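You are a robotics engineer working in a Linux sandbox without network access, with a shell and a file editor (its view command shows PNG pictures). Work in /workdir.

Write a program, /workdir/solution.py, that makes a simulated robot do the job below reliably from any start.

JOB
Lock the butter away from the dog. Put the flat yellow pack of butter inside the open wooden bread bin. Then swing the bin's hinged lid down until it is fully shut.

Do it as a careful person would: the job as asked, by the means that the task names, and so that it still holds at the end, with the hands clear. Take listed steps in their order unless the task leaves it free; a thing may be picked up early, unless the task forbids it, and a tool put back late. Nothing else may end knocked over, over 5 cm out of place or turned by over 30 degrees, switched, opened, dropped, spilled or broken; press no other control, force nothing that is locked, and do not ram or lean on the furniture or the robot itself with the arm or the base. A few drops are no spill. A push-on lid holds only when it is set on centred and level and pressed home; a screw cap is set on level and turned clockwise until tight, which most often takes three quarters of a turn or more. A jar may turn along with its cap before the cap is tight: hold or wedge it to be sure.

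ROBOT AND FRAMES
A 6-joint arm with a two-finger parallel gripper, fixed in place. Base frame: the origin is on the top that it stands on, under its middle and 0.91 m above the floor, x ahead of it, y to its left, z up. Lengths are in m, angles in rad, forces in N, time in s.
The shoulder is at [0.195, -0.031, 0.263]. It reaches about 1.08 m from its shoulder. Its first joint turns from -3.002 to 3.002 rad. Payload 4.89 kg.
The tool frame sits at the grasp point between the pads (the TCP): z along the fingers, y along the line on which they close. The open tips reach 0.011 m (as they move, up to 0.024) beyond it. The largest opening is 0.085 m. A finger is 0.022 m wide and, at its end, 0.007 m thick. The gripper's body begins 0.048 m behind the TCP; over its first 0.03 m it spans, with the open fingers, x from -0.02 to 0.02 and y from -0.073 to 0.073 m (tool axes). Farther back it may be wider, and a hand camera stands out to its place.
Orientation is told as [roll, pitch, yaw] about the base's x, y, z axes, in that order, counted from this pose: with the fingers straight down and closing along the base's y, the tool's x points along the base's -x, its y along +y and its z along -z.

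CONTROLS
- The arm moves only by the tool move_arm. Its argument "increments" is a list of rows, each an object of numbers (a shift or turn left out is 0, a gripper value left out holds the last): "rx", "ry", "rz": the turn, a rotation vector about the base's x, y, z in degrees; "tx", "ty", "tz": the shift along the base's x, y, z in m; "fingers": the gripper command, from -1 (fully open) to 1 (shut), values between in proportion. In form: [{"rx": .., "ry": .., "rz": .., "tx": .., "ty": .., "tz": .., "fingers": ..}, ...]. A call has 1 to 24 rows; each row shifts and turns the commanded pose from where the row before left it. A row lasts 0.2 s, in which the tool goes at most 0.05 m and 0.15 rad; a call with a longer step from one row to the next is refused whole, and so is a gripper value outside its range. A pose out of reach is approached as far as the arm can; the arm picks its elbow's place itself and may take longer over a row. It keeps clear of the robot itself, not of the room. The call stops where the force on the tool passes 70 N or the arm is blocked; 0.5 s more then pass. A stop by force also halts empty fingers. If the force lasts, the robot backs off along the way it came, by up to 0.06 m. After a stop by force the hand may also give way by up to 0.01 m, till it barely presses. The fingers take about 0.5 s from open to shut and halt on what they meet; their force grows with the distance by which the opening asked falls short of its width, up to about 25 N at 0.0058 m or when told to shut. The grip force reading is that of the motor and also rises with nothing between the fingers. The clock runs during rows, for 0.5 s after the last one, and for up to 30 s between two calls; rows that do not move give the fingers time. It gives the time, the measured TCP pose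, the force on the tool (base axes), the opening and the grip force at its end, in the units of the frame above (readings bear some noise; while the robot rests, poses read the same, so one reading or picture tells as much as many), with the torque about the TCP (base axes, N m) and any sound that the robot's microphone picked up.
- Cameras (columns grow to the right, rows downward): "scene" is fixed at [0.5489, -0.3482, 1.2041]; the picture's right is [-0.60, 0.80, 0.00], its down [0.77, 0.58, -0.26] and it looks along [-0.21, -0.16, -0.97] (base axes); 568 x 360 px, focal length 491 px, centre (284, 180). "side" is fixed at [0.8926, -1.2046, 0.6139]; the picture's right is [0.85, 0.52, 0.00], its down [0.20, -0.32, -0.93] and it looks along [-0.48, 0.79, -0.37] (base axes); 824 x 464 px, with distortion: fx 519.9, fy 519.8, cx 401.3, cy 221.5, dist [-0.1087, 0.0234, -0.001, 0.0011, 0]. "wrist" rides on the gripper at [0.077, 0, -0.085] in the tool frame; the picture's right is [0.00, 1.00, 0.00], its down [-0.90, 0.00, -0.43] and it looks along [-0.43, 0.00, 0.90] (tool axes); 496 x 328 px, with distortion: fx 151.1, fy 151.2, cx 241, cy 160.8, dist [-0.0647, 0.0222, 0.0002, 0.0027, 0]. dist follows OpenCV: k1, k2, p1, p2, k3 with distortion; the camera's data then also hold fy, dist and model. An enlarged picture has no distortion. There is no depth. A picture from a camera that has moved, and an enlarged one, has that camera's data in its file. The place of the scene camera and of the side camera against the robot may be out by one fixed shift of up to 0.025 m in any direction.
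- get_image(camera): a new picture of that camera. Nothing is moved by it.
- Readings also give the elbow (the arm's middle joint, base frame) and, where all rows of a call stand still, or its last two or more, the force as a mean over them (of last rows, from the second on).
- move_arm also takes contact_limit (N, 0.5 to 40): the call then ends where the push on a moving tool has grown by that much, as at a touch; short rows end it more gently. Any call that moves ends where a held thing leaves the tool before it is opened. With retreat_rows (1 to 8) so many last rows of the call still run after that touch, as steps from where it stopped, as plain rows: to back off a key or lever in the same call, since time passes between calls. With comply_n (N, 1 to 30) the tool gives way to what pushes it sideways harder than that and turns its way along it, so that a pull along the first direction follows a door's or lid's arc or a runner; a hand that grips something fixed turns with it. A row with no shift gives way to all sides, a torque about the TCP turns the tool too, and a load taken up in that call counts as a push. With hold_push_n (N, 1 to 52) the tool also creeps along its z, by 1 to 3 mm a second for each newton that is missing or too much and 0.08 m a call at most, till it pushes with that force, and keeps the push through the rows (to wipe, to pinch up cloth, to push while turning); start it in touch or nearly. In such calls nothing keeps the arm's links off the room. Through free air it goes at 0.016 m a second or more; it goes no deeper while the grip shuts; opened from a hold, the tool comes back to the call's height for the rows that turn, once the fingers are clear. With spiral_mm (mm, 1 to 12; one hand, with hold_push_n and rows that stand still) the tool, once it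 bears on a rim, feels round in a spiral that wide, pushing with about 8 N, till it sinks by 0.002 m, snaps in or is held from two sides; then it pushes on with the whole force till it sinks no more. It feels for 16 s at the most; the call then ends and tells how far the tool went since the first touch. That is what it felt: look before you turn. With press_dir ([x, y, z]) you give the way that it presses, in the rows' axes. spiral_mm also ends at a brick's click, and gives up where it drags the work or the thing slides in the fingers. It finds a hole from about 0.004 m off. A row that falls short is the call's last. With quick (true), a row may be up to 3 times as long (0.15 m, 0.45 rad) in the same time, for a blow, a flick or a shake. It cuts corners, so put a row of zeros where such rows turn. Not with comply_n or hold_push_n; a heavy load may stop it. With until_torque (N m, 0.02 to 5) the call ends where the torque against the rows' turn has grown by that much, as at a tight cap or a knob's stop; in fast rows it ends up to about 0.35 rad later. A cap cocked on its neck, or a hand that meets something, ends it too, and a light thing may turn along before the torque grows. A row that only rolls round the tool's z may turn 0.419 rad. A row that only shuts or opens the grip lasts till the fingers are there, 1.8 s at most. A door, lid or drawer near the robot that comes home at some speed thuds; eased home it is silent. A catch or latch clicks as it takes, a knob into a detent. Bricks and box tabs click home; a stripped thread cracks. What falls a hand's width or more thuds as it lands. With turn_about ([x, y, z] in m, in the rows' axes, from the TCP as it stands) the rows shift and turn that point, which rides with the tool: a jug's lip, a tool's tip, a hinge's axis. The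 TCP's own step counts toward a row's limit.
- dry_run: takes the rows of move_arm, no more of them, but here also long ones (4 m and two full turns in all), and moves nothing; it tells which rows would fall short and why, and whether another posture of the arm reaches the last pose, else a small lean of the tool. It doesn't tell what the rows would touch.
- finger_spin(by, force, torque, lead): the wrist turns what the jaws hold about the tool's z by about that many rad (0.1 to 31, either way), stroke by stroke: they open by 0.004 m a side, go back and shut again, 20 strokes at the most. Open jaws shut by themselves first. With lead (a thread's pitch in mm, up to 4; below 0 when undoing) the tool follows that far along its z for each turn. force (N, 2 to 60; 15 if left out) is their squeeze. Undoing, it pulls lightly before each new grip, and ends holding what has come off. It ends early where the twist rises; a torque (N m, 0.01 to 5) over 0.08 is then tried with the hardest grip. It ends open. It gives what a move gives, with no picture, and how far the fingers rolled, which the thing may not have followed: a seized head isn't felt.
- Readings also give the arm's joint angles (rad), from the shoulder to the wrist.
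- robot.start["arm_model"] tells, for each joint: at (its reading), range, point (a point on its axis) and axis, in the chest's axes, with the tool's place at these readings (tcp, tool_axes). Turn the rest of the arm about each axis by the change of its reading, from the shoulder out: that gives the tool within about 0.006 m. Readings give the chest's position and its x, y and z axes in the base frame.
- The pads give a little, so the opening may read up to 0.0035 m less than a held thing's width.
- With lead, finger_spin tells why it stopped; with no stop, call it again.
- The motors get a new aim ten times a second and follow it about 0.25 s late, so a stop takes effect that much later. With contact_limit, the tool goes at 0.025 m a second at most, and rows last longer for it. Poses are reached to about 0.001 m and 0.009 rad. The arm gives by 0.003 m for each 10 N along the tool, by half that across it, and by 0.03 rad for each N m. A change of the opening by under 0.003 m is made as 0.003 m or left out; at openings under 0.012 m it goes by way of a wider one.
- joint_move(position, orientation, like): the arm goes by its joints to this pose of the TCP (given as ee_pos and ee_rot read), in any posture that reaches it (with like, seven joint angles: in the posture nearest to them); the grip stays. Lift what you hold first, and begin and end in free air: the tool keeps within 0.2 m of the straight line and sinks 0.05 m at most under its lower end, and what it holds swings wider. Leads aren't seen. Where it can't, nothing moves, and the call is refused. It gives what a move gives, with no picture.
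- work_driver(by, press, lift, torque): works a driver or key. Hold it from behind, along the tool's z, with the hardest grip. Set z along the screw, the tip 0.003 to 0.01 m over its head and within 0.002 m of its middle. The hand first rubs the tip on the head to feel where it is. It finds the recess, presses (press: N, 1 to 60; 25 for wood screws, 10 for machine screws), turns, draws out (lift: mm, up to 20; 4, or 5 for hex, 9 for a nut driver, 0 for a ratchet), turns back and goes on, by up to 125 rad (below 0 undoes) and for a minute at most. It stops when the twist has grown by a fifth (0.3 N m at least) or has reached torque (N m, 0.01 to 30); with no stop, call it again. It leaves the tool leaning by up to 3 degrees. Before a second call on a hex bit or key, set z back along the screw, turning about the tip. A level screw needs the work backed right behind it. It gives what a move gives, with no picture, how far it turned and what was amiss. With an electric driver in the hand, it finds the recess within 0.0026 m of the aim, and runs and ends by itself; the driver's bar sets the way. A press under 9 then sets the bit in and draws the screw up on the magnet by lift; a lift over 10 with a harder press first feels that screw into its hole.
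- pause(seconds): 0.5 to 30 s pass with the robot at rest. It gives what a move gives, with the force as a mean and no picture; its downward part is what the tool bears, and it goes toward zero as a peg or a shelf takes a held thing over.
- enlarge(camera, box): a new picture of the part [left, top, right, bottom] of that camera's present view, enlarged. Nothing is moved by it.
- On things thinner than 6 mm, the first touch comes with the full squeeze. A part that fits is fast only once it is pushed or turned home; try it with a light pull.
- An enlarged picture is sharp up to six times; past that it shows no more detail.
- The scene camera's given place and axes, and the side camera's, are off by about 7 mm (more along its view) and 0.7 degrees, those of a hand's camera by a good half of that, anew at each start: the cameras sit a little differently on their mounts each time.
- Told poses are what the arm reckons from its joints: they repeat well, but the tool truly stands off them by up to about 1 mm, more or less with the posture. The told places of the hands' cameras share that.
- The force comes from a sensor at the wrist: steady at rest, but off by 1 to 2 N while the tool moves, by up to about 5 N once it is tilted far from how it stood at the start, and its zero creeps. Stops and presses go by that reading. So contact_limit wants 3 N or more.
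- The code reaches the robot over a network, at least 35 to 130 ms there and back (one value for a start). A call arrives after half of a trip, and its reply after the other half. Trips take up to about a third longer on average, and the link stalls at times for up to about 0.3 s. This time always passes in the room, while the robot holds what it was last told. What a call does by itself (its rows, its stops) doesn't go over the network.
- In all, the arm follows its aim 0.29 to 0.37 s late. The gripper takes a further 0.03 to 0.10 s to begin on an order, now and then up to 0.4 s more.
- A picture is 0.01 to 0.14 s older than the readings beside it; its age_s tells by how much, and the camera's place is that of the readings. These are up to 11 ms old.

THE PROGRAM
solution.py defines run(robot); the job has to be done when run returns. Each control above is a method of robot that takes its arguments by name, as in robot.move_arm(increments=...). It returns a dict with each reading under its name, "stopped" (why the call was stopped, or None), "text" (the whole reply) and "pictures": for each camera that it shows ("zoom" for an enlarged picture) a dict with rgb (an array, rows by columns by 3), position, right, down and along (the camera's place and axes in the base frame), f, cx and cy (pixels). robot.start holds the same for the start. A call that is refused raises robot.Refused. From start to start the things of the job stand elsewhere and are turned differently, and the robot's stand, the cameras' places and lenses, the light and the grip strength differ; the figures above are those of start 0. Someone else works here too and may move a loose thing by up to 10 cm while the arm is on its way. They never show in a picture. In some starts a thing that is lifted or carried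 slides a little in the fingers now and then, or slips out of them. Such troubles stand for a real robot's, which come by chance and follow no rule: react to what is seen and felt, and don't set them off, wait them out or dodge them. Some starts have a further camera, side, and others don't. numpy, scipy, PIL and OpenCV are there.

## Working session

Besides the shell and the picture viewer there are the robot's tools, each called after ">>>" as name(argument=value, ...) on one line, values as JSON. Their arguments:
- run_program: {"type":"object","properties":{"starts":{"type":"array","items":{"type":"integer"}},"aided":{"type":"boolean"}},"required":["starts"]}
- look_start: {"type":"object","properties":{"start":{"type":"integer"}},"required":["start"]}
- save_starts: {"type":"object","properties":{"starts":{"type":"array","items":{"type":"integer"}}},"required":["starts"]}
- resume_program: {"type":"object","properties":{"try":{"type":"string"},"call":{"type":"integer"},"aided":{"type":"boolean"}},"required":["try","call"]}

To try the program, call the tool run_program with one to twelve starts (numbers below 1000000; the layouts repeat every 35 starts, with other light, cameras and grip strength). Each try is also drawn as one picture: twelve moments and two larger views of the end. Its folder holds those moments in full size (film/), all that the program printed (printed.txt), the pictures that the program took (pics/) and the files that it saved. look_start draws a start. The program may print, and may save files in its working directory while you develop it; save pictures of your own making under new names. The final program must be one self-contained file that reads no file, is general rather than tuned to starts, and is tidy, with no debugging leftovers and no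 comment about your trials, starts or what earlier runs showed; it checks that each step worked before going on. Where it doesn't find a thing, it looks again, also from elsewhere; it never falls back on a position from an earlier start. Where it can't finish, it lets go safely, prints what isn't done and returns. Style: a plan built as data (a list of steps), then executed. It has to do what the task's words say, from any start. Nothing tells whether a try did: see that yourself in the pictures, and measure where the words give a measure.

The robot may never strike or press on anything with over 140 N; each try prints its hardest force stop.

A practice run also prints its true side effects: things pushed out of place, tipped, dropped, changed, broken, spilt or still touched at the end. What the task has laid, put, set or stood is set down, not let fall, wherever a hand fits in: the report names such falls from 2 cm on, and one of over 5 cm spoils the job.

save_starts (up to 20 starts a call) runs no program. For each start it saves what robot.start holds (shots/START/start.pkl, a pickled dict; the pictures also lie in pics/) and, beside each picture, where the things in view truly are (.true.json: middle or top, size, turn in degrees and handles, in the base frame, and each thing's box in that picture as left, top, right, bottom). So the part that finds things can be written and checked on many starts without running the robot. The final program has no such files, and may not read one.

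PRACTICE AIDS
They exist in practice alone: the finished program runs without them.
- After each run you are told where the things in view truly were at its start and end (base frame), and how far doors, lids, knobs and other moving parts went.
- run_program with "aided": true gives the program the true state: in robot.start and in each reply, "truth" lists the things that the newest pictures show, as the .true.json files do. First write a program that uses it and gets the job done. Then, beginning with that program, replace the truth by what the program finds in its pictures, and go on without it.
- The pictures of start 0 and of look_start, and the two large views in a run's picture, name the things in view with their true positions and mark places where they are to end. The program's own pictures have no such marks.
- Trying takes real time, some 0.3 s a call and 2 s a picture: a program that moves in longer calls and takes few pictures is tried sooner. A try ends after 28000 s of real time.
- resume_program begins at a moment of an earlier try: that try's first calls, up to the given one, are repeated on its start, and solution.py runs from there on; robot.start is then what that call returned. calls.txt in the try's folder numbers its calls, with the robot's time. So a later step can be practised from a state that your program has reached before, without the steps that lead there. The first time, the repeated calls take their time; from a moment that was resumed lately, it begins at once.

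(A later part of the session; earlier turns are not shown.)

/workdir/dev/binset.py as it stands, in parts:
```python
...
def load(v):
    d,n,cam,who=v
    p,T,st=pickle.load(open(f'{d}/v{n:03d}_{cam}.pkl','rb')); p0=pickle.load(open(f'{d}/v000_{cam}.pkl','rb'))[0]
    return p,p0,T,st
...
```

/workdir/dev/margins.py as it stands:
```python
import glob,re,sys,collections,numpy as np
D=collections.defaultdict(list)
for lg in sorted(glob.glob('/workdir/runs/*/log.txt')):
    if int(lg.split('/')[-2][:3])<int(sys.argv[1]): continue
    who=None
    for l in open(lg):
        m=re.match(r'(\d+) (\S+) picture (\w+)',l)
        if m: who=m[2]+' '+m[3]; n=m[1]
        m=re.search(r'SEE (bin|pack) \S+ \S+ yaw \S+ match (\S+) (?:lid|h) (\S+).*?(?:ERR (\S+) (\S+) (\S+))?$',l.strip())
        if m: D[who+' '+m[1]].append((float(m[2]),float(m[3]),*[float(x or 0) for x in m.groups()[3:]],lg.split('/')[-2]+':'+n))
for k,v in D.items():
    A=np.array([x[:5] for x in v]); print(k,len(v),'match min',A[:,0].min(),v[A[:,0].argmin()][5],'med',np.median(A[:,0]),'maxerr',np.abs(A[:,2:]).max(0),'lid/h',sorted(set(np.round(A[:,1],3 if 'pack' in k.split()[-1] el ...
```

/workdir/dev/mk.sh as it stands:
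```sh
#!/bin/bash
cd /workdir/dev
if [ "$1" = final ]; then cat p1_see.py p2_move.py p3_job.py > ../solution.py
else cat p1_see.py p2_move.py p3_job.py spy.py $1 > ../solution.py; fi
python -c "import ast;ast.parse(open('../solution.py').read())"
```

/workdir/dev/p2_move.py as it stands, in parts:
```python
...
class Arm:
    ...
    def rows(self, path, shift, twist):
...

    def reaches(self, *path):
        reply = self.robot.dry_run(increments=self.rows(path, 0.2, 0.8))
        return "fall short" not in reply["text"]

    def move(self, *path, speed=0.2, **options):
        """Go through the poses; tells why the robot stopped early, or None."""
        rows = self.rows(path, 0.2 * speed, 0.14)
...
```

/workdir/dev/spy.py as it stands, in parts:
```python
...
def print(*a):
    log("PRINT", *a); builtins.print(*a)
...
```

```bash
cd /workdir/dev; cat p1_see.py
```

```text
"""Put the pack of butter into the bread bin, then swing the bin's lid shut.

The pack and the bin are found by fitting box models to their outlines: roughly in the fixed
cameras, closely in the hand's camera. The job itself is the list PLAN at the end of the file.
Lengths are in metres and angles in radians.
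"""
import itertools
from dataclasses import dataclass, replace
from typing import Callable

import cv2
import numpy as np
from scipy.optimize import minimize
from scipy.spatial.transform import Rotation

# ---------------------------------------------------------------------------------- the things

PACK_FLAT = (0.110, 0.065, 0.045)       # length, width and height as the pack lies
PACK_ON_SIDE = (0.110, 0.045, 0.065)
PACK_ON_END = (0.065, 0.045, 0.110)

# The bin's axes: u along the hinge, v from the front towards the hinge, z up.
BIN_HALF_U, BIN_HALF_V, BIN_RIM = 0.170, 0.110, 0.130
BOARD = 0.012                           # thickness of the walls, the floor and the lid
HINGE = np.array([0.0, BIN_HALF_V, 0.144])
LID_OPEN = np.radians(80)               # first guess; the angle is measured
LID_STOP = np.radians(88)
BREAD_TOP = 0.025


def turn(axis, angle):
    return Rotation.from_euler(axis, angle).as_matrix()


def wrap(angle):
    return (angle + np.pi) % (2 * np.pi) - np.pi


def on_lid(radius, above, angle):
    """v and z of the point at `radius` from the hinge and `above` the lid's outer face."""
    return (HINGE + turn("x", -angle) @ [0.0, -radius, above])[1:]


@dataclass
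class Box:
    centre: np.ndarray
    axes: np.ndarray
    half: np.ndarray

    def corners(self):
        signs = np.array(list(itertools.product((-1, 1), repeat=3)))
        return self.centre + (signs * self.half) @ self.axes.T

    def distance(self, points):
        """Distance of each point from the box, below zero inside it."""
        beyond = np.abs((points - self.centre) @ self.axes) - self.half
        return np.linalg.norm(np.maximum(beyond, 0), axis=-1) + np.minimum(beyond.max(axis=-1), 0)


@dataclass
class Pack:
    x: float
    y: float
    yaw: float
    size: tuple = PACK_FLAT
    foot: float = 0.0

    STEPS = {"x": 0.01, "y": 0.01, "yaw": 0.2}

    @property
    def centre(self):
        return np.array([self.x, self.y, self.foot + self.size[2] / 2])

    def boxes(self):
        return [Box(self.centre, turn("z", self.yaw), np.array(self.size) / 2)]


@dataclass
class HeldPack:
    """The pack between the fingers: its middle, counted from the TCP along its own axes."""
    tcp: np.ndarray
    axes: np.ndarray
    size: tuple
    along: float = 0.0
    aside: float = 0.0
    below: float = 0.0

    STEPS = {"along": 0.006, "aside": 0.003, "below": 0.006}

    def boxes(self):
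        centre = self.tcp + self.axes @ [self.along, self.aside, self.below]
        return [Box(centre, self.axes, np.array(self.size) / 2)]


@dataclass
class Bin:
    x: float
    y: float
    yaw: float
    lid: float = LID_OPEN

    STEPS = {"x": 0.02, "y": 0.02, "yaw": 0.1, "lid": -0.1}

    def __post_init__(self):
        self.lid = min(abs(self.lid), LID_STOP)

    @property
    def axes(self):
        return turn("z", self.yaw)

    def point(self, u, v, z):
        return np.array([self.x, self.y, 0.0]) + self.axes @ [u, v, z]

    def local(self, point):
        return (point - np.array([self.x, self.y, 0.0])) @ self.axes

    def surrounds(self, point):
        return (np.abs(self.local(point)[:2]) < [BIN_HALF_U, BIN_HALF_V]).all()

    def boxes(self):
        body = Box(self.point(0, 0, BIN_RIM / 2), self.axes,
                   np.array([BIN_HALF_U, BIN_HALF_V, BIN_RIM / 2]))
        lid = Box(self.point(0, *on_lid(BIN_HALF_V, -BOARD / 2, self.lid)),
                  self.axes @ turn("x", -self.lid), np.array([BIN_HALF_U, BIN_HALF_V, BOARD / 2]))
        return [body, lid]


# -------------------------------------------------------------------------------------- seeing

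# What the hand may cover in its own camera: outlines in units of the focal length.
OPEN_HAND = np.array([(-2.0, 1.3), (-1.0, 0.36), (-0.62, 0.27), (-0.48, 0.07), (-0.28, 0.07),
                      (-0.28, 0.56), (0.28, 0.56), (0.28, 0.07), (0.48, 0.07), (0.62, 0.27),
                      (1.0, 0.36), (2.0, 1.3)])
PALM = np.array([(-2.0, 1.3), (-2.0, 0.56), (2.0, 0.56), (2.0, 1.3)])


def chroma(rgb):
    """Per pixel: log of red over green, and of green over blue."""
    logs = np.log(cv2.GaussianBlur(rgb.astype(np.float32), (0, 0), 0.8) + 8)
    return logs[..., :2] - logs[..., 1:]


def colour_cast(picture):
    """The chroma that dull grey things have in this camera."""
    colours = chroma(picture["rgb"])
    dull = (np.abs(colours).max(axis=2) < 0.3) & (picture["rgb"][..., 1] < 150)
    return np.median(colours[dull], axis=0) if dull.any() else np.zeros(2)


def solid(evidence):
    """A mask of the positive evidence without its specks."""
    return cv2.morphologyEx(np.uint8(evidence > 0), cv2.MORPH_OPEN, np.ones((3, 3), np.uint8))


class View:
    """A picture without its distortion, and how far each pixel speaks for butter or for wood."""

    def __init__(self, picture, cast, hidden=None):
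        self.origin = np.array(picture["position"])
        self.axes = np.array([picture["right"], picture["down"], picture["along"]])
        self.focal = np.array([picture["f"], picture.get("fy", picture["f"])])
        self.middle = np.array([picture["cx"], picture["cy"]]) - 0.5
        rgb = np.ascontiguousarray(picture["rgb"])
        self.seen = np.ones(rgb.shape[:2], np.uint8)
        if "dist" in picture:
            matrix = np.eye(3)
            matrix[:2, :2], matrix[:2, 2] = np.diag(self.focal), self.middle
            rgb, self.seen = (cv2.undistort(image, matrix, np.array(picture["dist"], float))
                              for image in (rgb, self.seen))
        if hidden is not None:
            cv2.fillPoly(self.seen, [np.int32(hidden * self.focal + self.middle)], 0)

        red, yellow = np.moveaxis(chroma(rgb) - cast, 2, 0)
        lemon = yellow - 1.3 * red
        butter = np.minimum.reduce([(yellow - 0.26) / 0.08, (lemon - 0.12) / 0.05, red / 0.04])
        wood = (np.minimum(red + yellow, 3 * red) - 0.4) / 0.1
        glare = rgb[..., 0] > 0.93 * max(np.percentile(rgb[..., 0], 99.5), 200)
        wood[glare] = np.maximum(wood[glare], 0.05)     # glare hides the colour
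        self.butter = np.float32(np.clip(butter, -1, 1) * self.seen)
        self.wood = np.float32(np.clip(wood, -1, 1) * self.seen * (butter < 0))

    def on_level(self, pixel, z):
        """Where the ray through a pixel meets the height z; None if it runs flat or upward."""
        ray = np.append((np.array(pixel) - self.middle) / self.focal, 1) @ self.axes
        if ray[2] > -0.1:
            return None
        return self.origin + ray * (z - self.origin[2]) / ray[2]

    def outline(self, boxes, near=0.02):
        """A mask, from 0 to 255, of the pixels that the boxes cover."""
        mask = np.zeros_like(self.seen)
        for box in boxes:
            points = (box.corners() - self.origin) @ self.axes.T
            front, behind = points[points[:, 2] >= near], points[points[:, 2] < near]
            if len(front) == 0:
                continue
            cuts = [a + (b - a) * (a[2] - near) / (a[2] - b[2]) for a in front for b in behind]
            points = np.vstack([front, *cuts])
            pixels = np.clip(points[:, :2] / points[:, 2:] * self.focal + self.middle, -2e4, 2e4)
            cv2.fillConvexPoly(mask, cv2.convexHull(np.int32(pixels * 16)), 255, cv2.LINE_AA, 4)
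        return mask

    def fit(self, thing, evidence, steps=None, rounds=250):
        """Shift and turn a model till its outline holds the most evidence: (score, model)."""
        steps = steps or thing.STEPS

        def varied(change):
            return replace(thing, **{name: getattr(thing, name) + step * amount
                                     for (name, step), amount in zip(steps.items(), change)})

        def cost(change):
            mask = self.outline(varied(change).boxes())
            x, y, w, h = cv2.boundingRect(mask)
            return -float((mask[y:y + h, x:x + w] * evidence[y:y + h, x:x + w]).sum()) / 255

        simplex = np.vstack([np.zeros(len(steps)), np.eye(len(steps))])
        best = minimize(cost, simplex[0], method="Nelder-Mead", options={
            "initial_simplex": simplex, "maxfev": rounds, "xatol": 0.01, "fatol": 0.5})
        return -best.fun, varied(best.x)

    def match(self, thing, evidence):
        """From 0 to 1: how well the evidence fills a model's outline and ends at its border."""
        mask = np.uint8(self.outline(thing.boxes()) > 127)
        width = 2 * int(2 + 0.1 * np.sqrt(mask.sum())) + 1
        around = cv2.dilate(mask, np.ones((width, width), np.uint8)) > 0
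        inside = (mask > 0) & (evidence != 0)
        if inside.sum() < max(40, 0.25 * mask.sum()):
            return 0.0
        return (inside & (evidence > 0)).sum() / (inside | (around & (evidence > 0))).sum()

    def patches(self, evidence, z, least_area, count):
        """The places at height z of the largest patches of evidence, given in square metres."""
        _, _, stats, middles = cv2.connectedComponentsWithStats(solid(evidence))
        places = []
        for index in 1 + np.argsort(-stats[1:, cv2.CC_STAT_AREA]):
            place = self.on_level(middles[index], z)
            if place is not None and np.hypot(*place[:2]) < 1.3:
                scale = (place - self.origin) @ self.axes[2] / self.focal[0]
                if stats[index, cv2.CC_STAT_AREA] * scale ** 2 > least_area:
                    places.append(place)
        return places[:count]

    def find_bin(self, guess=None, least_match=0.55):
        """The bin, sought near a guess or else in the whole picture; None if nothing fits."""
        if guess is None:
            starts = [Bin(*place[:2], yaw) for place in self.patches(self.wood, BIN_RIM, 0.015, 3)
                      for yaw in np.radians(np.arange(0, 360, 30))]
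            steps = {"x": 0.04, "y": 0.04, "yaw": 0.2}
            fits = [self.fit(start, self.wood, steps, rounds=50) for start in starts]
            starts = [model for _, model in sorted(fits, key=lambda fit: -fit[0])[:4]]
        else:
            starts = [replace(guess, lid=angle) for angle in (0.0, LID_OPEN / 2, LID_OPEN)]
        fits = [self.fit(self.fit(start, self.wood)[1], self.wood) for start in starts]
        if not fits:
            return None
        model = max(fits, key=lambda fit: fit[0])[1]
        return model if self.match(model, self.wood) > least_match else None

    def find_pack(self, foot, least_match, allowed):
        """The pack, resting at the height `foot` in an allowed place; None if nothing fits."""
        found = []
        for place in filter(allowed, self.patches(self.butter, foot + 0.035, 0.0015, 4)):
            for size, favour in ((PACK_FLAT, 0.08), (PACK_ON_SIDE, 0.0), (PACK_ON_END, 0.0)):
                fits = [self.fit(Pack(*place[:2], yaw, size, foot), self.butter, rounds=40)
                        for yaw in np.radians([0, 45, 90, 135])]
                model = self.fit(max(fits, key=lambda fit: fit[0])[1], self.butter)[1]
                found.append((self.match(model, self.butter) + favour, model))
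        match, model = max(found, key=lambda fit: fit[0], default=(0.0, None))
        return model if match > least_match else None

    def find_held(self, guess):
        """The pack between the fingers, its printed labels filled in; None if nothing fits."""
        patches = cv2.findContours(solid(self.butter), cv2.RETR_EXTERNAL, cv2.CHAIN_APPROX_NONE)[0]
        if not patches:
            return None
        hull = cv2.convexHull(max(patches, key=cv2.contourArea))
        evidence = cv2.fillConvexPoly(-np.ones_like(self.butter), hull, 1) * self.seen
        model = self.fit(self.fit(guess, evidence)[1], evidence)[1]
        return model if self.match(model, evidence) > 0.75 else None
```

```bash
cd /workdir; sed -n 8,20p runs/028_start43/log.txt; echo; cat dev/spy.py; grep -l "out of reach" runs/*/log.txt | head -30
```

```text
5 find_pack move_ 8 t 6.7 [0.4483, 0.3113, 0.4202] [0.0, 0.46, 0.8] F [-1.2, 0.2, 0.1] w 0.0851 B [0.304, 0.153, 0.023] -110.0 tilt 0 lid 80.0
6 find_pack picture wrist
  SEE pack 0.2969 0.1477 yaw 71.5 match 0.91 h 0.045 foot 0.0 ERR -7.3 5.1 1.5
7 best_grasp would fall short: row 5 (row 5: the arm would meet the robot's body; short by 0.03 m and 0.0 rad; no clear pos
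8 best_grasp would fall short: row 7 (row 7: the arm would meet the robot's body; short by 0.03 m and 0.0 rad; no clear pos
9 best_drag would fall short: row 3, 4, 5, 6 (row 3: the arm would meet the robot's body; short by 0.058 m and 0.157 rad; 
11 line_up move_ 21 t 12.4 [0.3017, 0.1419, 0.141] [-0.01, -0.5, 2.37] F [-1.1, 0.1, -1.2] w 0.0851 B [0.304, 0.153, 0.023] -110.0 tilt 0 lid 80.0
12 line_up picture wrist
  SEE pack 0.2989 0.1524 yaw 69.3 match 0.90 h 0.045 foot 0.0 ERR -2.3 4.6 -0.7
15 grip move_ 14 t 16.4 [0.3, 0.1535, 0.0951] [0.0, 0.01, 1.21] F [0.0, -0.3, 0.2] w 0.0851 B [0.368, 0.143, 0.023] -110.0 tilt 0 lid 80.0
16 grip move_ 2 t 19.0 [0.2991, 0.1526, 0.0555] [-0.0, 0.0, 1.21] F [1.1, -0.2, 1.2] w 0.0851 B [0.368, 0.143, 0.022] -110.0 tilt 0 lid 80.0 out of reach, approached as far as the arm can: row 2 (row 2: the arm would meet the robot's body stopped in row 2: the force on the tool changed by as much as was asked
PRINT Could not grip the pack: stopped in row 2: the force on the tool changed by as much as was asked.
17 free_hand pause 0 t 20.1 [0.2992, 0.1525, 0.0556] [-0.0, 0.0, 1.21] F [0.6, -0.2, 1.0] w 0.0851 B [0.368, 0.143, 0.022] -110.0 tilt 0 lid 80.0



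import pickle, sys, builtins
TRUTH = {}
def log(*a):
    with open("log.txt", "a") as f: builtins.print(*a, file=f)
def print(*a):
    log("PRINT", *a); builtins.print(*a)
def _noted(name, kind):
    orig = getattr(View, name)
    def f(view, *a, **k):
        m = orig(view, *a, **k)
        if m is None: log("  SEE", kind, None); return m
        if kind == "held":
            log(f"  SEE held along {m.along*1e3:.1f} aside {m.aside*1e3:.1f} below {m.below*1e3:.1f}"); return m
        ev = view.wood if kind == "bin" else view.butter
        t = TRUTH.get("bread bin inside" if kind == "bin" else "salted butter box")
        out = f"  SEE {kind} {m.x:.4f} {m.y:.4f} yaw {np.degrees(m.yaw):.1f} match {view.match(m, ev):.2f} " + (f"lid {np.degrees(m.lid):.1f}" if kind == "bin" else f"h {m.size[2]} foot {m.foot}")
        if t:
            c = t.get("centre", t.get("top")); e = turn("z", m.yaw).T @ [m.x - c[0], m.y - c[1], 0] * 1e3
            out += f" ERR {e[0]:.1f} {e[1]:.1f} {np.degrees(wrap(2*(m.yaw - np.radians(t['yaw'])))/2):.1f}"
        log(out); return m
    setattr(View, name, f)
_noted("find_bin", "bin"); _noted("find_pack", "pack"); _noted("find_held", "held")
class Spy:
    def __init__(s, robot):
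        s.robot = robot; s.start = robot.start; s.Refused = robot.Refused; s.n = 0; s.state = robot.start; s.take(robot.start); s.hist = []
        for c, p in robot.start["pictures"].items(): pickle.dump((p, dict(TRUTH), {k: robot.start[k] for k in ("ee_pos", "ee_rot", "grip_width")}), open(f"v000_{c}.pkl", "wb"))
    def take(s, r):
        for t in r.get("truth", []): TRUTH[t["name"]] = t
    def __getattr__(s, name):
        def call(**kw):
            r = getattr(s.robot, name)(**kw); s.n += 1; s.take(r)
            who = sys._getframe(1)
            while who.f_code.co_name in ("move", "go", "view", "set_opening", "rest", "reaches", "travel", "reach_in", "has_room", "<genexpr>", "looks_at_bin"): who = who.f_back
            who = f"{who.f_code.co_name}"
            if "ee_pos" in r and name != "get_image":
                s.state = r; b = TRUTH.get("salted butter box"); extra = ""; rel = None
                if b:
                    rel = (np.array(b["centre"]) - r["ee_pos"]) @ turn("xyz", r["ee_rot"]) @ FINGERS_DOWN
                    extra = f"B {b['centre']} {b['yaw']} tilt {b['tilt']}" + (f" rel {np.round(rel * 1e3).astype(int)}" if np.linalg.norm(rel) < 0.06 else "") + f" lid {TRUTH['bread bin lid']['now']}"
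                other = [l for l in r["text"].split("\n") if l.split(":")[0] not in ("t", "ee_pos", "ee_rot", "contact_force", "wrist_torque", "grip_width", "grip_force", "joint angles", "elbow", "chest position", "chest axes") and not l.startswith(("joints allow", "mean force"))]; other = [o.split(";")[0] for o in other]
                log(s.n, who, name[:5], len(kw.get("increments", [])), "t", r["t"], np.round(r["ee_pos"], 4).tolist(), np.round(r["ee_rot"], 2).tolist(), "F", r["contact_force"], "w", r["grip_width"], extra, *other)
                s.hist.append(dict(rows=kw.get("increments"), text=r["text"], n=s.n, who=who, t=r["t"], pos=r["ee_pos"], rot=r["ee_rot"], w=r["grip_width"], F=r["contact_force"], stopped=r["stopped"], rel=rel, truth=dict(TRUTH), q=r["joint angles"]))
                pickle.dump(s.hist, open("hist.pkl", "wb"))
            elif name == "dry_run" and "short" in r["text"]: log(s.n, who, r["text"][:110])
            for c, p in r.get("pictures", {}).items():
                pickle.dump((p, dict(TRUTH), {k: s.state[k] for k in ("ee_pos", "ee_rot", "grip_width")}), open(f"v{s.n:03d}_{c}.pkl", "wb")); log(s.n, who, "picture", c)
            return r
        return call
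_run = run
def run(robot):
    _run(Spy(robot))
runs/015_start2/log.txt
runs/015_start20/log.txt
runs/015_start6/log.txt
runs/028_start43/log.txt
```

```bash
cd /workdir; python3 - <<'E'
import pickle
h=pickle.load(open('runs/028_start43/hist.pkl','rb'))
for e in h:
    if e['n'] in (15,16): print(e['n'], e['rows'] if e['n']==16 else '', e['text']); print()
E
grep -h "grip move\|best_grasp" runs/028_start43/log.txt | cut -c1-200
```

```text
15  t: 16.4
ee_pos: [0.3, 0.1535, 0.0951]
ee_rot: [0.004, 0.007, 1.21]
contact_force: [0.0, -0.3, 0.2]
wrist_torque: [0.04, 0.0, 0.01]
grip_width: 0.0851
grip_force: 0.1
joint angles: [0.084, -0.056, 0.0, 2.728, 2.665, 1.574, -1.126]
elbow: [0.0359, 0.0053, 0.687]
joints allow a turn about the tool's z of: [4.189, -1.92]
chest position: [-0.0001, -0.0001, 0.263]
chest axes: [[1.0, 0.0, 0.0], [0.0, 1.0, 0.0], [0.0, 0.0, 1.0]]

16 [{'tx': -0.0005723448531758657, 'ty': -0.0005250359287640449, 'tz': -0.035050000000000005, 'rx': 0.1471571108034582, 'ry': -0.17801688879431815, 'rz': -0.008596399037755595}, {'tx': -0.0005723448531758657, 'ty': -0.0005250359287640172, 'tz': -0.03505, 'rx': 0.14712803500064664, 'ry': -0.17804182372391236, 'rz': -0.008997467037709967}] t: 19.0
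ee_pos: [0.2991, 0.1526, 0.0555]
ee_rot: [-0.005, 0.002, 1.212]
contact_force: [1.1, -0.2, 1.2]
wrist_torque: [0.01, 0.02, 0.01]
grip_width: 0.0851
grip_force: 0.2
joint angles: [0.08, 0.173, 0.0, 2.772, 2.95, 1.574, -1.129]
elbow: [0.133, 0.013, 0.682]
out of reach, approached as far as the arm can: row 2 (row 2: the arm would meet the robot's body; short by 0.009 m and 0.0 rad)
joints allow a turn about the tool's z of: [4.189, -1.92]
chest position: [-0.0001, -0.0001, 0.263]
chest axes: [[1.0, 0.0, 0.0], [0.0, 1.0, 0.0], [0.0, 0.0, 1.0]]
stopped in row 2: the force on the tool changed by as much as was asked; the commanded pose now lies on the row's line, as far along as the tool got

7 best_grasp would fall short: row 5 (row 5: the arm would meet the robot's body; short by 0.03 m and 0.0 rad; no clear pos
8 best_grasp would fall short: row 7 (row 7: the arm would meet the robot's body; short by 0.03 m and 0.0 rad; no clear pos
15 grip move_ 14 t 16.4 [0.3, 0.1535, 0.0951] [0.0, 0.01, 1.21] F [0.0, -0.3, 0.2] w 0.0851 B [0.368, 0.143, 0.023] -110.0 tilt 0 lid 80.0
16 grip move_ 2 t 19.0 [0.2991, 0.1526, 0.0555] [-0.0, 0.0, 1.21] F [1.1, -0.2, 1.2] w 0.0851 B [0.368, 0.143, 0.022] -110.0 tilt 0 lid 80.0 out of reach, approached as far as the arm can: row 2 (row 
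31 grip move_ 3 t 35.9 [0.3666, 0.1427, 0.0953] [-0.0, 0.0, 1.21] F [-0.2, -0.5, -0.2] w 0.0851 B [0.368, 0.143, 0.023] -110.0 tilt 0 lid 80.0
32 grip move_ 2 t 39.5 [0.367, 0.1426, 0.0249] [-0.0, 0.0, 1.21] F [0.4, -0.4, 0.1] w 0.0851 B [0.368, 0.143, 0.023] -110.0 tilt 0 rel [-1 -1  2] lid 80.0
33 grip move_ 3 t 41.1 [0.3674, 0.1427, 0.0254] [0.0, 0.0, 1.22] F [-0.5, -0.1, -0.4] w 0.0648 B [0.368, 0.143, 0.023] -110.0 tilt 0 rel [0 0 2] lid 80.0
```

```bash
cd /workdir/dev; python3 - <<'E'
s=open('p2_move.py').read()
old='''    def reaches(self, *path):
        reply = self.robot.dry_run(increments=self.rows(path, 0.2, 0.8))
'''
new='''    def reaches(self, *path):
        """Whether the arm can follow the path, with room to spare towards its own body."""
        inward = self.pivot - path[-1][:2]
        spare = path[-1] + [*(0.015 * inward / np.linalg.norm(inward)), 0, 0, 0, 0]
        reply = self.robot.dry_run(increments=self.rows([*path, spare], 0.2, 0.8))
'''
assert old in s
open('p2_move.py','w').write(s.replace(old,new))
E
./mk.sh; awk 'length>100' p1_see.py p2_move.py p3_job.py
```

```text
(no output)
```

>>> run_program(starts=[78,113,148,55,90,139], aided=true)

```text
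start 78: the program ran to its end; ended at 109 s after 70 calls; force stops 0; side effects: none; picture: runs/029_start78/film.png
truly, at the start (base frame, m): salted butter box middle [0.304, 0.153, 0.023], turned -110.0 degrees; bread bin inside top [0.608, 0.594, 0.012], turned 45.0 degrees; bread bin lid middle [0.548, 0.654, 0.253], turned to 80.0 degrees (shut 0.0, open 88.0); lavender stalk middle [0.198, 0.697, 0.314], turned 44.0 degrees; extractor wall switch middle [-0.113, 0.355, 0.174], turned to -9.0 degrees (shut -9.0, open 9.0); short lavender stalk middle [0.159, 0.718, 0.297], turned 45.0 degrees; red ribbon bow middle [0.185, 0.643, 0.235], turned 45.0 degrees; black paint brush middle [0.166, 0.731, 0.301], turned 42.0 degrees
truly, at the end (base frame, m): salted butter box middle [0.6, 0.59, 0.047], turned -134.0 degrees; bread bin inside top [0.608, 0.594, 0.012], turned 45.0 degrees; bread bin lid middle [0.609, 0.593, 0.138], turned to -0.0 degrees (shut 0.0, open 88.0); spray trigger middle [0.275, 0.615, 0.213], turned to -0.0 degrees (shut 0.0, open 22.0); lavender stalk middle [0.198, 0.697, 0.314], turned 44.0 degrees; succulent tray middle [0.288, 0.762, 0.239], turned 45.0 degrees; red ribbon bow middle [0.185, 0.643, 0.235], turned 45.0 degrees; kitchen spray bottle middle [0.299, 0.639, 0.134], turned 45.0 degrees; bread bin middle [0.608, 0.594, 0.065], turned 45.0 degrees; slice of bread middle [0.556, 0.54, 0.019]; plant food dropper bottle middle [0.318, 0.841, 0.265], turned 45.0 degrees; white brush pot middle [0.177, 0.714, 0.263], turned 45.0 degrees; short lavender stalk middle [0.159, 0.718, 0.297], turned 45.0 degrees; black paint brush middle [0.166, 0.731, 0.301], turned 42.0 degrees; white ginger jar middle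 [0.201, 0.806, 0.293], turned 45.0 degrees; soap plunger middle [0.513, 0.859, 0.151], slid to -0.0 (shut 0.0, open 0.014)
truly, parts that move: bread bin lid turns from 0 (shut) to 88 (open) degrees: 80 at the start, -0 to 80 on the way, -0 at the end; extractor wall switch turns from -9 (shut) to 9 (open) degrees: -9 at the start, -9 to -9 on the way, -9 at the end; soap plunger slides from 0 (shut) to 14 (open) mm: -0 at the start, -0 to -0 on the way, -0 at the end; spray trigger turns from 0 (shut) to 22 (open) degrees: -0 at the start, -0 to -0 on the way, -0 at the end
Could not make room to grip the pack: the pack is no longer under the hand.
Done: the butter is in the bread bin and the lid is shut.

start 113: the program ran to its end; ended at 108 s after 62 calls; force stops 0; side effects: none; picture: runs/029_start113/film.png
truly, at the start (base frame, m): salted butter box middle [0.304, 0.153, 0.023], turned -110.0 degrees; bread bin inside top [0.608, 0.594, 0.012], turned 45.0 degrees; bread bin lid middle [0.548, 0.654, 0.253], turned to 80.0 degrees (shut 0.0, open 88.0)
truly, at the end (base frame, m): salted butter box middle [0.595, 0.588, 0.047], turned -134.0 degrees; bread bin inside top [0.608, 0.594, 0.012], turned 45.0 degrees; bread bin lid middle [0.609, 0.593, 0.138], turned to -0.0 degrees (shut 0.0, open 88.0); spray trigger middle [0.275, 0.615, 0.213], turned to -0.0 degrees (shut 0.0, open 22.0); lavender stalk middle [0.198, 0.697, 0.314], turned 44.0 degrees; succulent tray middle [0.288, 0.762, 0.239], turned 45.0 degrees; red ribbon bow middle [0.185, 0.643, 0.235], turned 45.0 degrees; kitchen spray bottle middle [0.299, 0.639, 0.134], turned 45.0 degrees; bread bin middle [0.608, 0.594, 0.065], turned 45.0 degrees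; slice of bread middle [0.556, 0.54, 0.019]; white brush pot middle [0.177, 0.714, 0.263], turned 45.0 degrees; plant food dropper bottle middle [0.318, 0.841, 0.265], turned 45.0 degrees; short lavender stalk middle [0.159, 0.718, 0.297], turned 45.0 degrees; black paint brush middle [0.166, 0.731, 0.301], turned 42.0 degrees; white ginger jar middle [0.201, 0.806, 0.293], turned 45.0 degrees; soap plunger middle [0.513, 0.859, 0.151], slid to -0.0 (shut 0.0, open 0.014)
truly, parts that move: bread bin lid turns from 0 (shut) to 88 (open) degrees: 80 at the start, -0 to 80 on the way, -0 at the end; spray trigger turns from 0 (shut) to 22 (open) degrees: -0 at the start, -0 to -0 on the way, -0 at the end; left cupboard right door turns from 0 (shut) to 100 (open) degrees: 0 at the start, 0 to 0 on the way, 0 at the end; soap plunger slides from 0 (shut) to 14 (open) mm: -0 at the start, -0 to -0 on the way, -0 at the end; window top drawer slides from 0 (shut) to 420 (open) mm: 0 at the start, 0 to 0 on the way, 0 at the end; window second drawer slides from 0 (shut) to 420 (open) mm: 0 at the start, 0 to 0 on the way, 0 at the end
Done: the butter is in the bread bin and the lid is shut.

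start 148: the program ran to its end; ended at 113 s after 69 calls; force stops 0; side effects: none; picture: runs/029_start148/film.png
truly, at the start (base frame, m): salted butter box middle [0.304, 0.153, 0.023], turned -110.0 degrees; bread bin inside top [0.608, 0.594, 0.012], turned 45.0 degrees; bread bin lid middle [0.548, 0.654, 0.253], turned to 80.0 degrees (shut 0.0, open 88.0)
truly, at the end (base frame, m): salted butter box middle [0.598, 0.589, 0.047], turned -135.0 degrees; bread bin inside top [0.608, 0.594, 0.012], turned 45.0 degrees; bread bin lid middle [0.609, 0.593, 0.138], turned to -0.0 degrees (shut 0.0, open 88.0); spray trigger middle [0.275, 0.615, 0.213], turned to -0.0 degrees (shut 0.0, open 22.0); lavender stalk middle [0.198, 0.697, 0.314], turned 44.0 degrees; succulent tray middle [0.288, 0.762, 0.239], turned 45.0 degrees; red ribbon bow middle [0.185, 0.643, 0.235], turned 45.0 degrees; kitchen spray bottle middle [0.299, 0.639, 0.134], turned 45.0 degrees; bread bin middle [0.608, 0.594, 0.065], turned 45.0 degrees; slice of bread middle [0.556, 0.54, 0.019]; white brush pot middle [0.177, 0.714, 0.263], turned 45.0 degrees; plant food dropper bottle middle [0.318, 0.841, 0.265], turned 45.0 degrees; short lavender stalk middle [0.159, 0.718, 0.297], turned 45.0 degrees; black paint brush middle [0.166, 0.731, 0.301], turned 42.0 degrees; white ginger jar middle [0.201, 0.806, 0.293], turned 45.0 degrees; soap plunger middle [0.513, 0.859, 0.151], slid to -0.0 (shut 0.0, open 0.014)
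truly, parts that move: bread bin lid turns from 0 (shut) to 88 (open) degrees: 80 at the start, -0 to 80 on the way, -0 at the end; spray trigger turns from 0 (shut) to 22 (open) degrees: -0 at the start, -0 to -0 on the way, -0 at the end; soap plunger slides from 0 (shut) to 14 (open) mm: -0 at the start, -0 to -0 on the way, -0 at the end
Done: the butter is in the bread bin and the lid is shut.

start 55: the program ran to its end; ended at 83 s after 48 calls; force stops 0; side effects: none; picture: runs/029_start55/film.png
truly, at the start (base frame, m): salted butter box middle [0.388, -0.028, 0.023], turned -173.0 degrees; bread bin inside top [0.95, 0.04, 0.012], turned 0.0 degrees; bread bin lid middle [0.95, 0.125, 0.253], turned to 80.0 degrees (shut 0.0, open 88.0)
truly, at the end (base frame, m): salted butter box middle [0.938, 0.041, 0.047], turned -180.0 degrees; bread bin inside top [0.95, 0.04, 0.012], turned 0.0 degrees; bread bin lid middle [0.95, 0.038, 0.138], turned to -0.0 degrees (shut 0.0, open 88.0); spray trigger middle [0.73, 0.29, 0.213], turned to -0.0 degrees (shut 0.0, open 22.0); lavender stalk middle [0.732, 0.403, 0.314], turned -1.0 degrees; succulent tray middle [0.843, 0.385, 0.239], turned 0.0 degrees; red ribbon bow middle [0.685, 0.374, 0.235], turned 0.0 degrees; kitchen spray bottle middle [0.763, 0.29, 0.134], turned 0.0 degrees; bread bin middle [0.95, 0.04, 0.065], turned 0.0 degrees; slice of bread middle [0.875, 0.039, 0.019]; white brush pot middle [0.73, 0.43, 0.263], turned 0.0 degrees; plant food dropper bottle middle [0.92, 0.42, 0.265], turned 0.0 degrees; short lavender stalk middle [0.72, 0.445, 0.297], turned 0.0 degrees; black paint brush middle [0.734, 0.449, 0.301], turned -3.0 degrees; white ginger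 jar middle [0.812, 0.478, 0.293], turned 0.0 degrees; soap plunger middle [1.07, 0.295, 0.151], slid to -0.0 (shut 0.0, open 0.014)
truly, parts that move: bread bin lid turns from 0 (shut) to 88 (open) degrees: 80 at the start, -0 to 80 on the way, -0 at the end; spray trigger turns from 0 (shut) to 22 (open) degrees: -0 at the start, -0 to -0 on the way, -0 at the end; soap plunger slides from 0 (shut) to 14 (open) mm: -0 at the start, -0 to -0 on the way, -0 at the end; extractor wall switch turns from -9 (shut) to 9 (open) degrees: -9 at the start, -9 to -9 on the way, -9 at the end; window second drawer slides from 0 (shut) to 420 (open) mm: 0 at the start, 0 to 0 on the way, 0 at the end
Done: the butter is in the bread bin and the lid is shut.

start 90: the program ran to its end; ended at 80 s after 45 calls; force stops 0; side effects: none; picture: runs/029_start90/film.png
truly, at the start (base frame, m): salted butter box middle [0.388, -0.028, 0.023], turned -173.0 degrees; bread bin inside top [0.95, 0.04, 0.012], turned 0.0 degrees; bread bin lid middle [0.95, 0.125, 0.253], turned to 80.0 degrees (shut 0.0, open 88.0)
truly, at the end (base frame, m): salted butter box middle [0.939, 0.038, 0.047], turned -180.0 degrees; bread bin inside top [0.95, 0.04, 0.012], turned 0.0 degrees; bread bin lid middle [0.95, 0.038, 0.138], turned to -0.0 degrees (shut 0.0, open 88.0); spray trigger middle [0.73, 0.29, 0.213], turned to -0.0 degrees (shut 0.0, open 22.0); lavender stalk middle [0.732, 0.403, 0.314], turned -1.0 degrees; succulent tray middle [0.843, 0.385, 0.239], turned 0.0 degrees; red ribbon bow middle [0.685, 0.374, 0.235], turned 0.0 degrees; kitchen spray bottle middle [0.763, 0.29, 0.134], turned 0.0 degrees; bread bin middle [0.95, 0.04,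 0.065], turned 0.0 degrees; slice of bread middle [0.875, 0.039, 0.019]; white brush pot middle [0.73, 0.43, 0.263], turned 0.0 degrees; plant food dropper bottle middle [0.92, 0.42, 0.265], turned 0.0 degrees; short lavender stalk middle [0.72, 0.445, 0.297], turned 0.0 degrees; black paint brush middle [0.734, 0.449, 0.301], turned -3.0 degrees; white ginger jar middle [0.812, 0.478, 0.293], turned 0.0 degrees
truly, parts that move: bread bin lid turns from 0 (shut) to 88 (open) degrees: 80 at the start, -0 to 80 on the way, -0 at the end; spray trigger turns from 0 (shut) to 22 (open) degrees: -0 at the start, -0 to -0 on the way, -0 at the end; extractor wall switch turns from -9 (shut) to 9 (open) degrees: -9 at the start, -9 to -9 on the way, -9 at the end; soap plunger slides from 0 (shut) to 14 (open) mm: -0 at the start, -0 to -0 on the way, -0 at the end
Done: the butter is in the bread bin and the lid is shut.

start 139: the program ran to its end; ended at 112 s after 70 calls; force stops 0; side effects: none; picture: runs/029_start139/film.png
truly, at the start (base frame, m): salted butter box middle [0.281, 0.153, 0.023], turned -53.0 degrees; bread bin inside top [0.643, 0.629, 0.012], turned 45.0 degrees; bread bin lid middle [0.584, 0.689, 0.253], turned to 80.0 degrees (shut 0.0, open 88.0); lavender stalk middle [0.233, 0.732, 0.314], turned 44.0 degrees; short lavender stalk middle [0.195, 0.753, 0.297], turned 45.0 degrees; black paint brush middle [0.201, 0.766, 0.301], turned 42.0 degrees; red ribbon bow middle [0.22, 0.678, 0.235], turned 45.0 degrees; white brush pot middle [0.212, 0.75, 0.263], turned 45.0 degrees; extractor wall switch middle [-0.077, 0.39, 0.174], turned to -9.0 degrees (shut -9.0, open 9.0)
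truly, at the end (base frame, m): salted butter box middle [0.636, 0.626, 0.047], turned -135.0 degrees; bread bin inside top [0.643, 0.629, 0.012], turned 45.0 degrees; bread bin lid middle [0.645, 0.628, 0.138], turned to -0.0 degrees (shut 0.0, open 88.0); spray trigger middle [0.311, 0.65, 0.213], turned to -0.0 degrees (shut 0.0, open 22.0); lavender stalk middle [0.233, 0.732, 0.314], turned 44.0 degrees; succulent tray middle [0.324, 0.798, 0.239], turned 45.0 degrees; red ribbon bow middle [0.22, 0.678, 0.235], turned 45.0 degrees; kitchen spray bottle middle [0.334, 0.674, 0.134], turned 45.0 degrees; bread bin middle [0.643, 0.629, 0.065], turned 45.0 degrees; slice of bread middle [0.591, 0.576, 0.018]; plant food dropper bottle middle [0.354, 0.877, 0.265], turned 45.0 degrees; white brush pot middle [0.212, 0.75, 0.263], turned 45.0 degrees; short lavender stalk middle [0.195, 0.753, 0.297], turned 45.0 degrees; black paint brush middle [0.201, 0.766, 0.301], turned 42.0 degrees; white ginger jar middle [0.236, 0.841, 0.293], turned 45.0 degrees; soap plunger middle [0.548, 0.894, 0.151], slid to -0.0 (shut 0.0, open 0.014)
truly, parts that move: bread bin lid turns from 0 (shut) to 88 (open) degrees: 80 at the start, -0 to 80 on the way, -0 at the end; extractor wall switch turns from -9 (shut) to 9 (open) degrees: -9 at the start, -9 to -9 on the way, -9 at the end; spray trigger turns from 0 (shut) to 22 (open) degrees: -0 at the start, -0 to -0 on the way, -0 at the end; left cupboard right door turns from 0 (shut) to 100 (open) degrees: 0 at the start, 0 to 0 on the way, 0 at the end; soap plunger slides from 0 (shut) to 14 (open) mm: -0 at the start, -0 to -0 on the way, -0 at the end
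Done: the butter is in the bread bin and the lid is shut.
```

```bash
cd /workdir; python3 dev/summ.py 029; python3 dev/margins.py 029; grep -c "out of reach" runs/029*/log.txt
```

```text
55 t 83 elbow 0.03 end (-0.012,0.001,0.047) tilt 1 lid -0.0 touch [0.17] | 8:line_up moved (-0.562,-0.068,0.023)->(-0.500,-0.079,0.023); 11:line_up moved (-0.500,-0.079,0.023)->(-0.468,-0.084,0.023) | Done
78 t 109 elbow 0.13 end (-0.008,0.003,0.047) tilt 1 lid -0.0 touch [0.1704] | 25:make_room moved (-0.527,-0.097,0.023)->(-0.433,-0.082,0.023) | make room to grip the pack: the pack is no longer under the hand. / Done
90 t 80 elbow 0.03 end (-0.011,-0.002,0.047) tilt 0 lid -0.0 touch [0.1698] |  | Done
113 t 108 elbow 0.14 end (-0.013,0.005,0.047) tilt 0 lid -0.0 touch [0.1699] | 19 drag-touch [-0.0, -0.5, 2.4]; 21:make_room moved (-0.527,-0.097,0.022)->(-0.388,-0.095,0.022); 22:make_room moved (-0.388,-0.095,0.022)->(-0.359,-0.095,0.022) | Done
139 t 112 elbow 0.16 end (-0.007,0.003,0.047) tilt 0 lid -0.0 touch [0.1698] | 26 drag-touch [-0.0, -0.5, 2.4]; 28:make_room moved (-0.593,-0.081,0.022)->(-0.452,-0.081,0.022); 29:make_room moved (-0.452,-0.081,0.022)->(-0.360,-0.080,0.022); 50:put_in slide [0, 0, 7] tilt 4; 53:put_in slide [1, 0, 7] tilt 4 | Done
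148 t 113 elbow 0.14 end (-0.011,0.004,0.047) tilt 0 lid -0.0 touch [0.1699] | 26 drag-touch [-0.0, -0.5, 2.4]; 28:make_room moved (-0.527,-0.097,0.022)->(-0.395,-0.096,0.022); 29:make_room moved (-0.395,-0.096,0.022)->(-0.366,-0.095,0.022) | Done
views_for_bin scene bin 6 match min 0.94 029_start139:1 med 0.975 maxerr [13.8 24.2  0.7] lid/h [79.0, 80.0, 81.0]
measure_bin wrist bin 19 match min 0.85 029_start139:3 med 0.95 maxerr [8.8 6.7 0.7] lid/h [0.0, 77.0, 78.0, 79.0]
places_for_pack scene pack 10 match min 0.65 029_start90:4 med 0.86 maxerr [30.3 34.3 79.9] lid/h [0.045, 0.11]
find_pack wrist pack 10 match min 0.89 029_start55:6 med 0.925 maxerr [5.9 6.5 1.3] lid/h [0.045, 0.065]
line_up wrist pack 17 match min 0.84 029_start139:37 med 0.9 maxerr [22.4  9.1  2.2] lid/h [0.045]
check_stowed wrist pack 6 match min 0.8 029_start113:52 med 0.815 maxerr [15.7  3.8  1.3] lid/h [0.045]
runs/029_start113/log.txt:0
runs/029_start139/log.txt:0
runs/029_start148/log.txt:0
runs/029_start55/log.txt:0
runs/029_start78/log.txt:0
runs/029_start90/log.txt:0
```

```bash
cd /workdir/dev && ./mk.sh final && cd .. && awk 'length>100' solution.py; wc -l solution.py; python3 - <<'E'
import ast,re,collections
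src=open('/workdir/solution.py').read()
t=ast.parse(src)
names=set()
for n in ast.walk(t):
    if isinstance(n,(ast.FunctionDef,ast.ClassDef)): names.add(n.name)
    if isinstance(n,ast.Name) and isinstance(n.ctx,ast.Store): names.add(n.id)
    if isinstance(n,ast.Attribute) and isinstance(n.ctx,ast.Store): names.add(n.attr)
    if isinstance(n,ast.alias): names.add(n.asname or n.name)
print("used once:",[n for n in sorted(names) if len(re.findall(r'\b'+n+r'\b',src))<2])
print([l for l in src.split('\n') if re.search(r'truth|open\(|pickle|log\(\"|spy|start \d|trial|debug',l,re.I)])
E
cp solution.py dev/old/final_v2.py; md5sum solution.py
```

```text
793 solution.py
used once: ['__post_init__', 'run']
[]
a3b78fad74637f46c7ea99ab22821b93  solution.py
```

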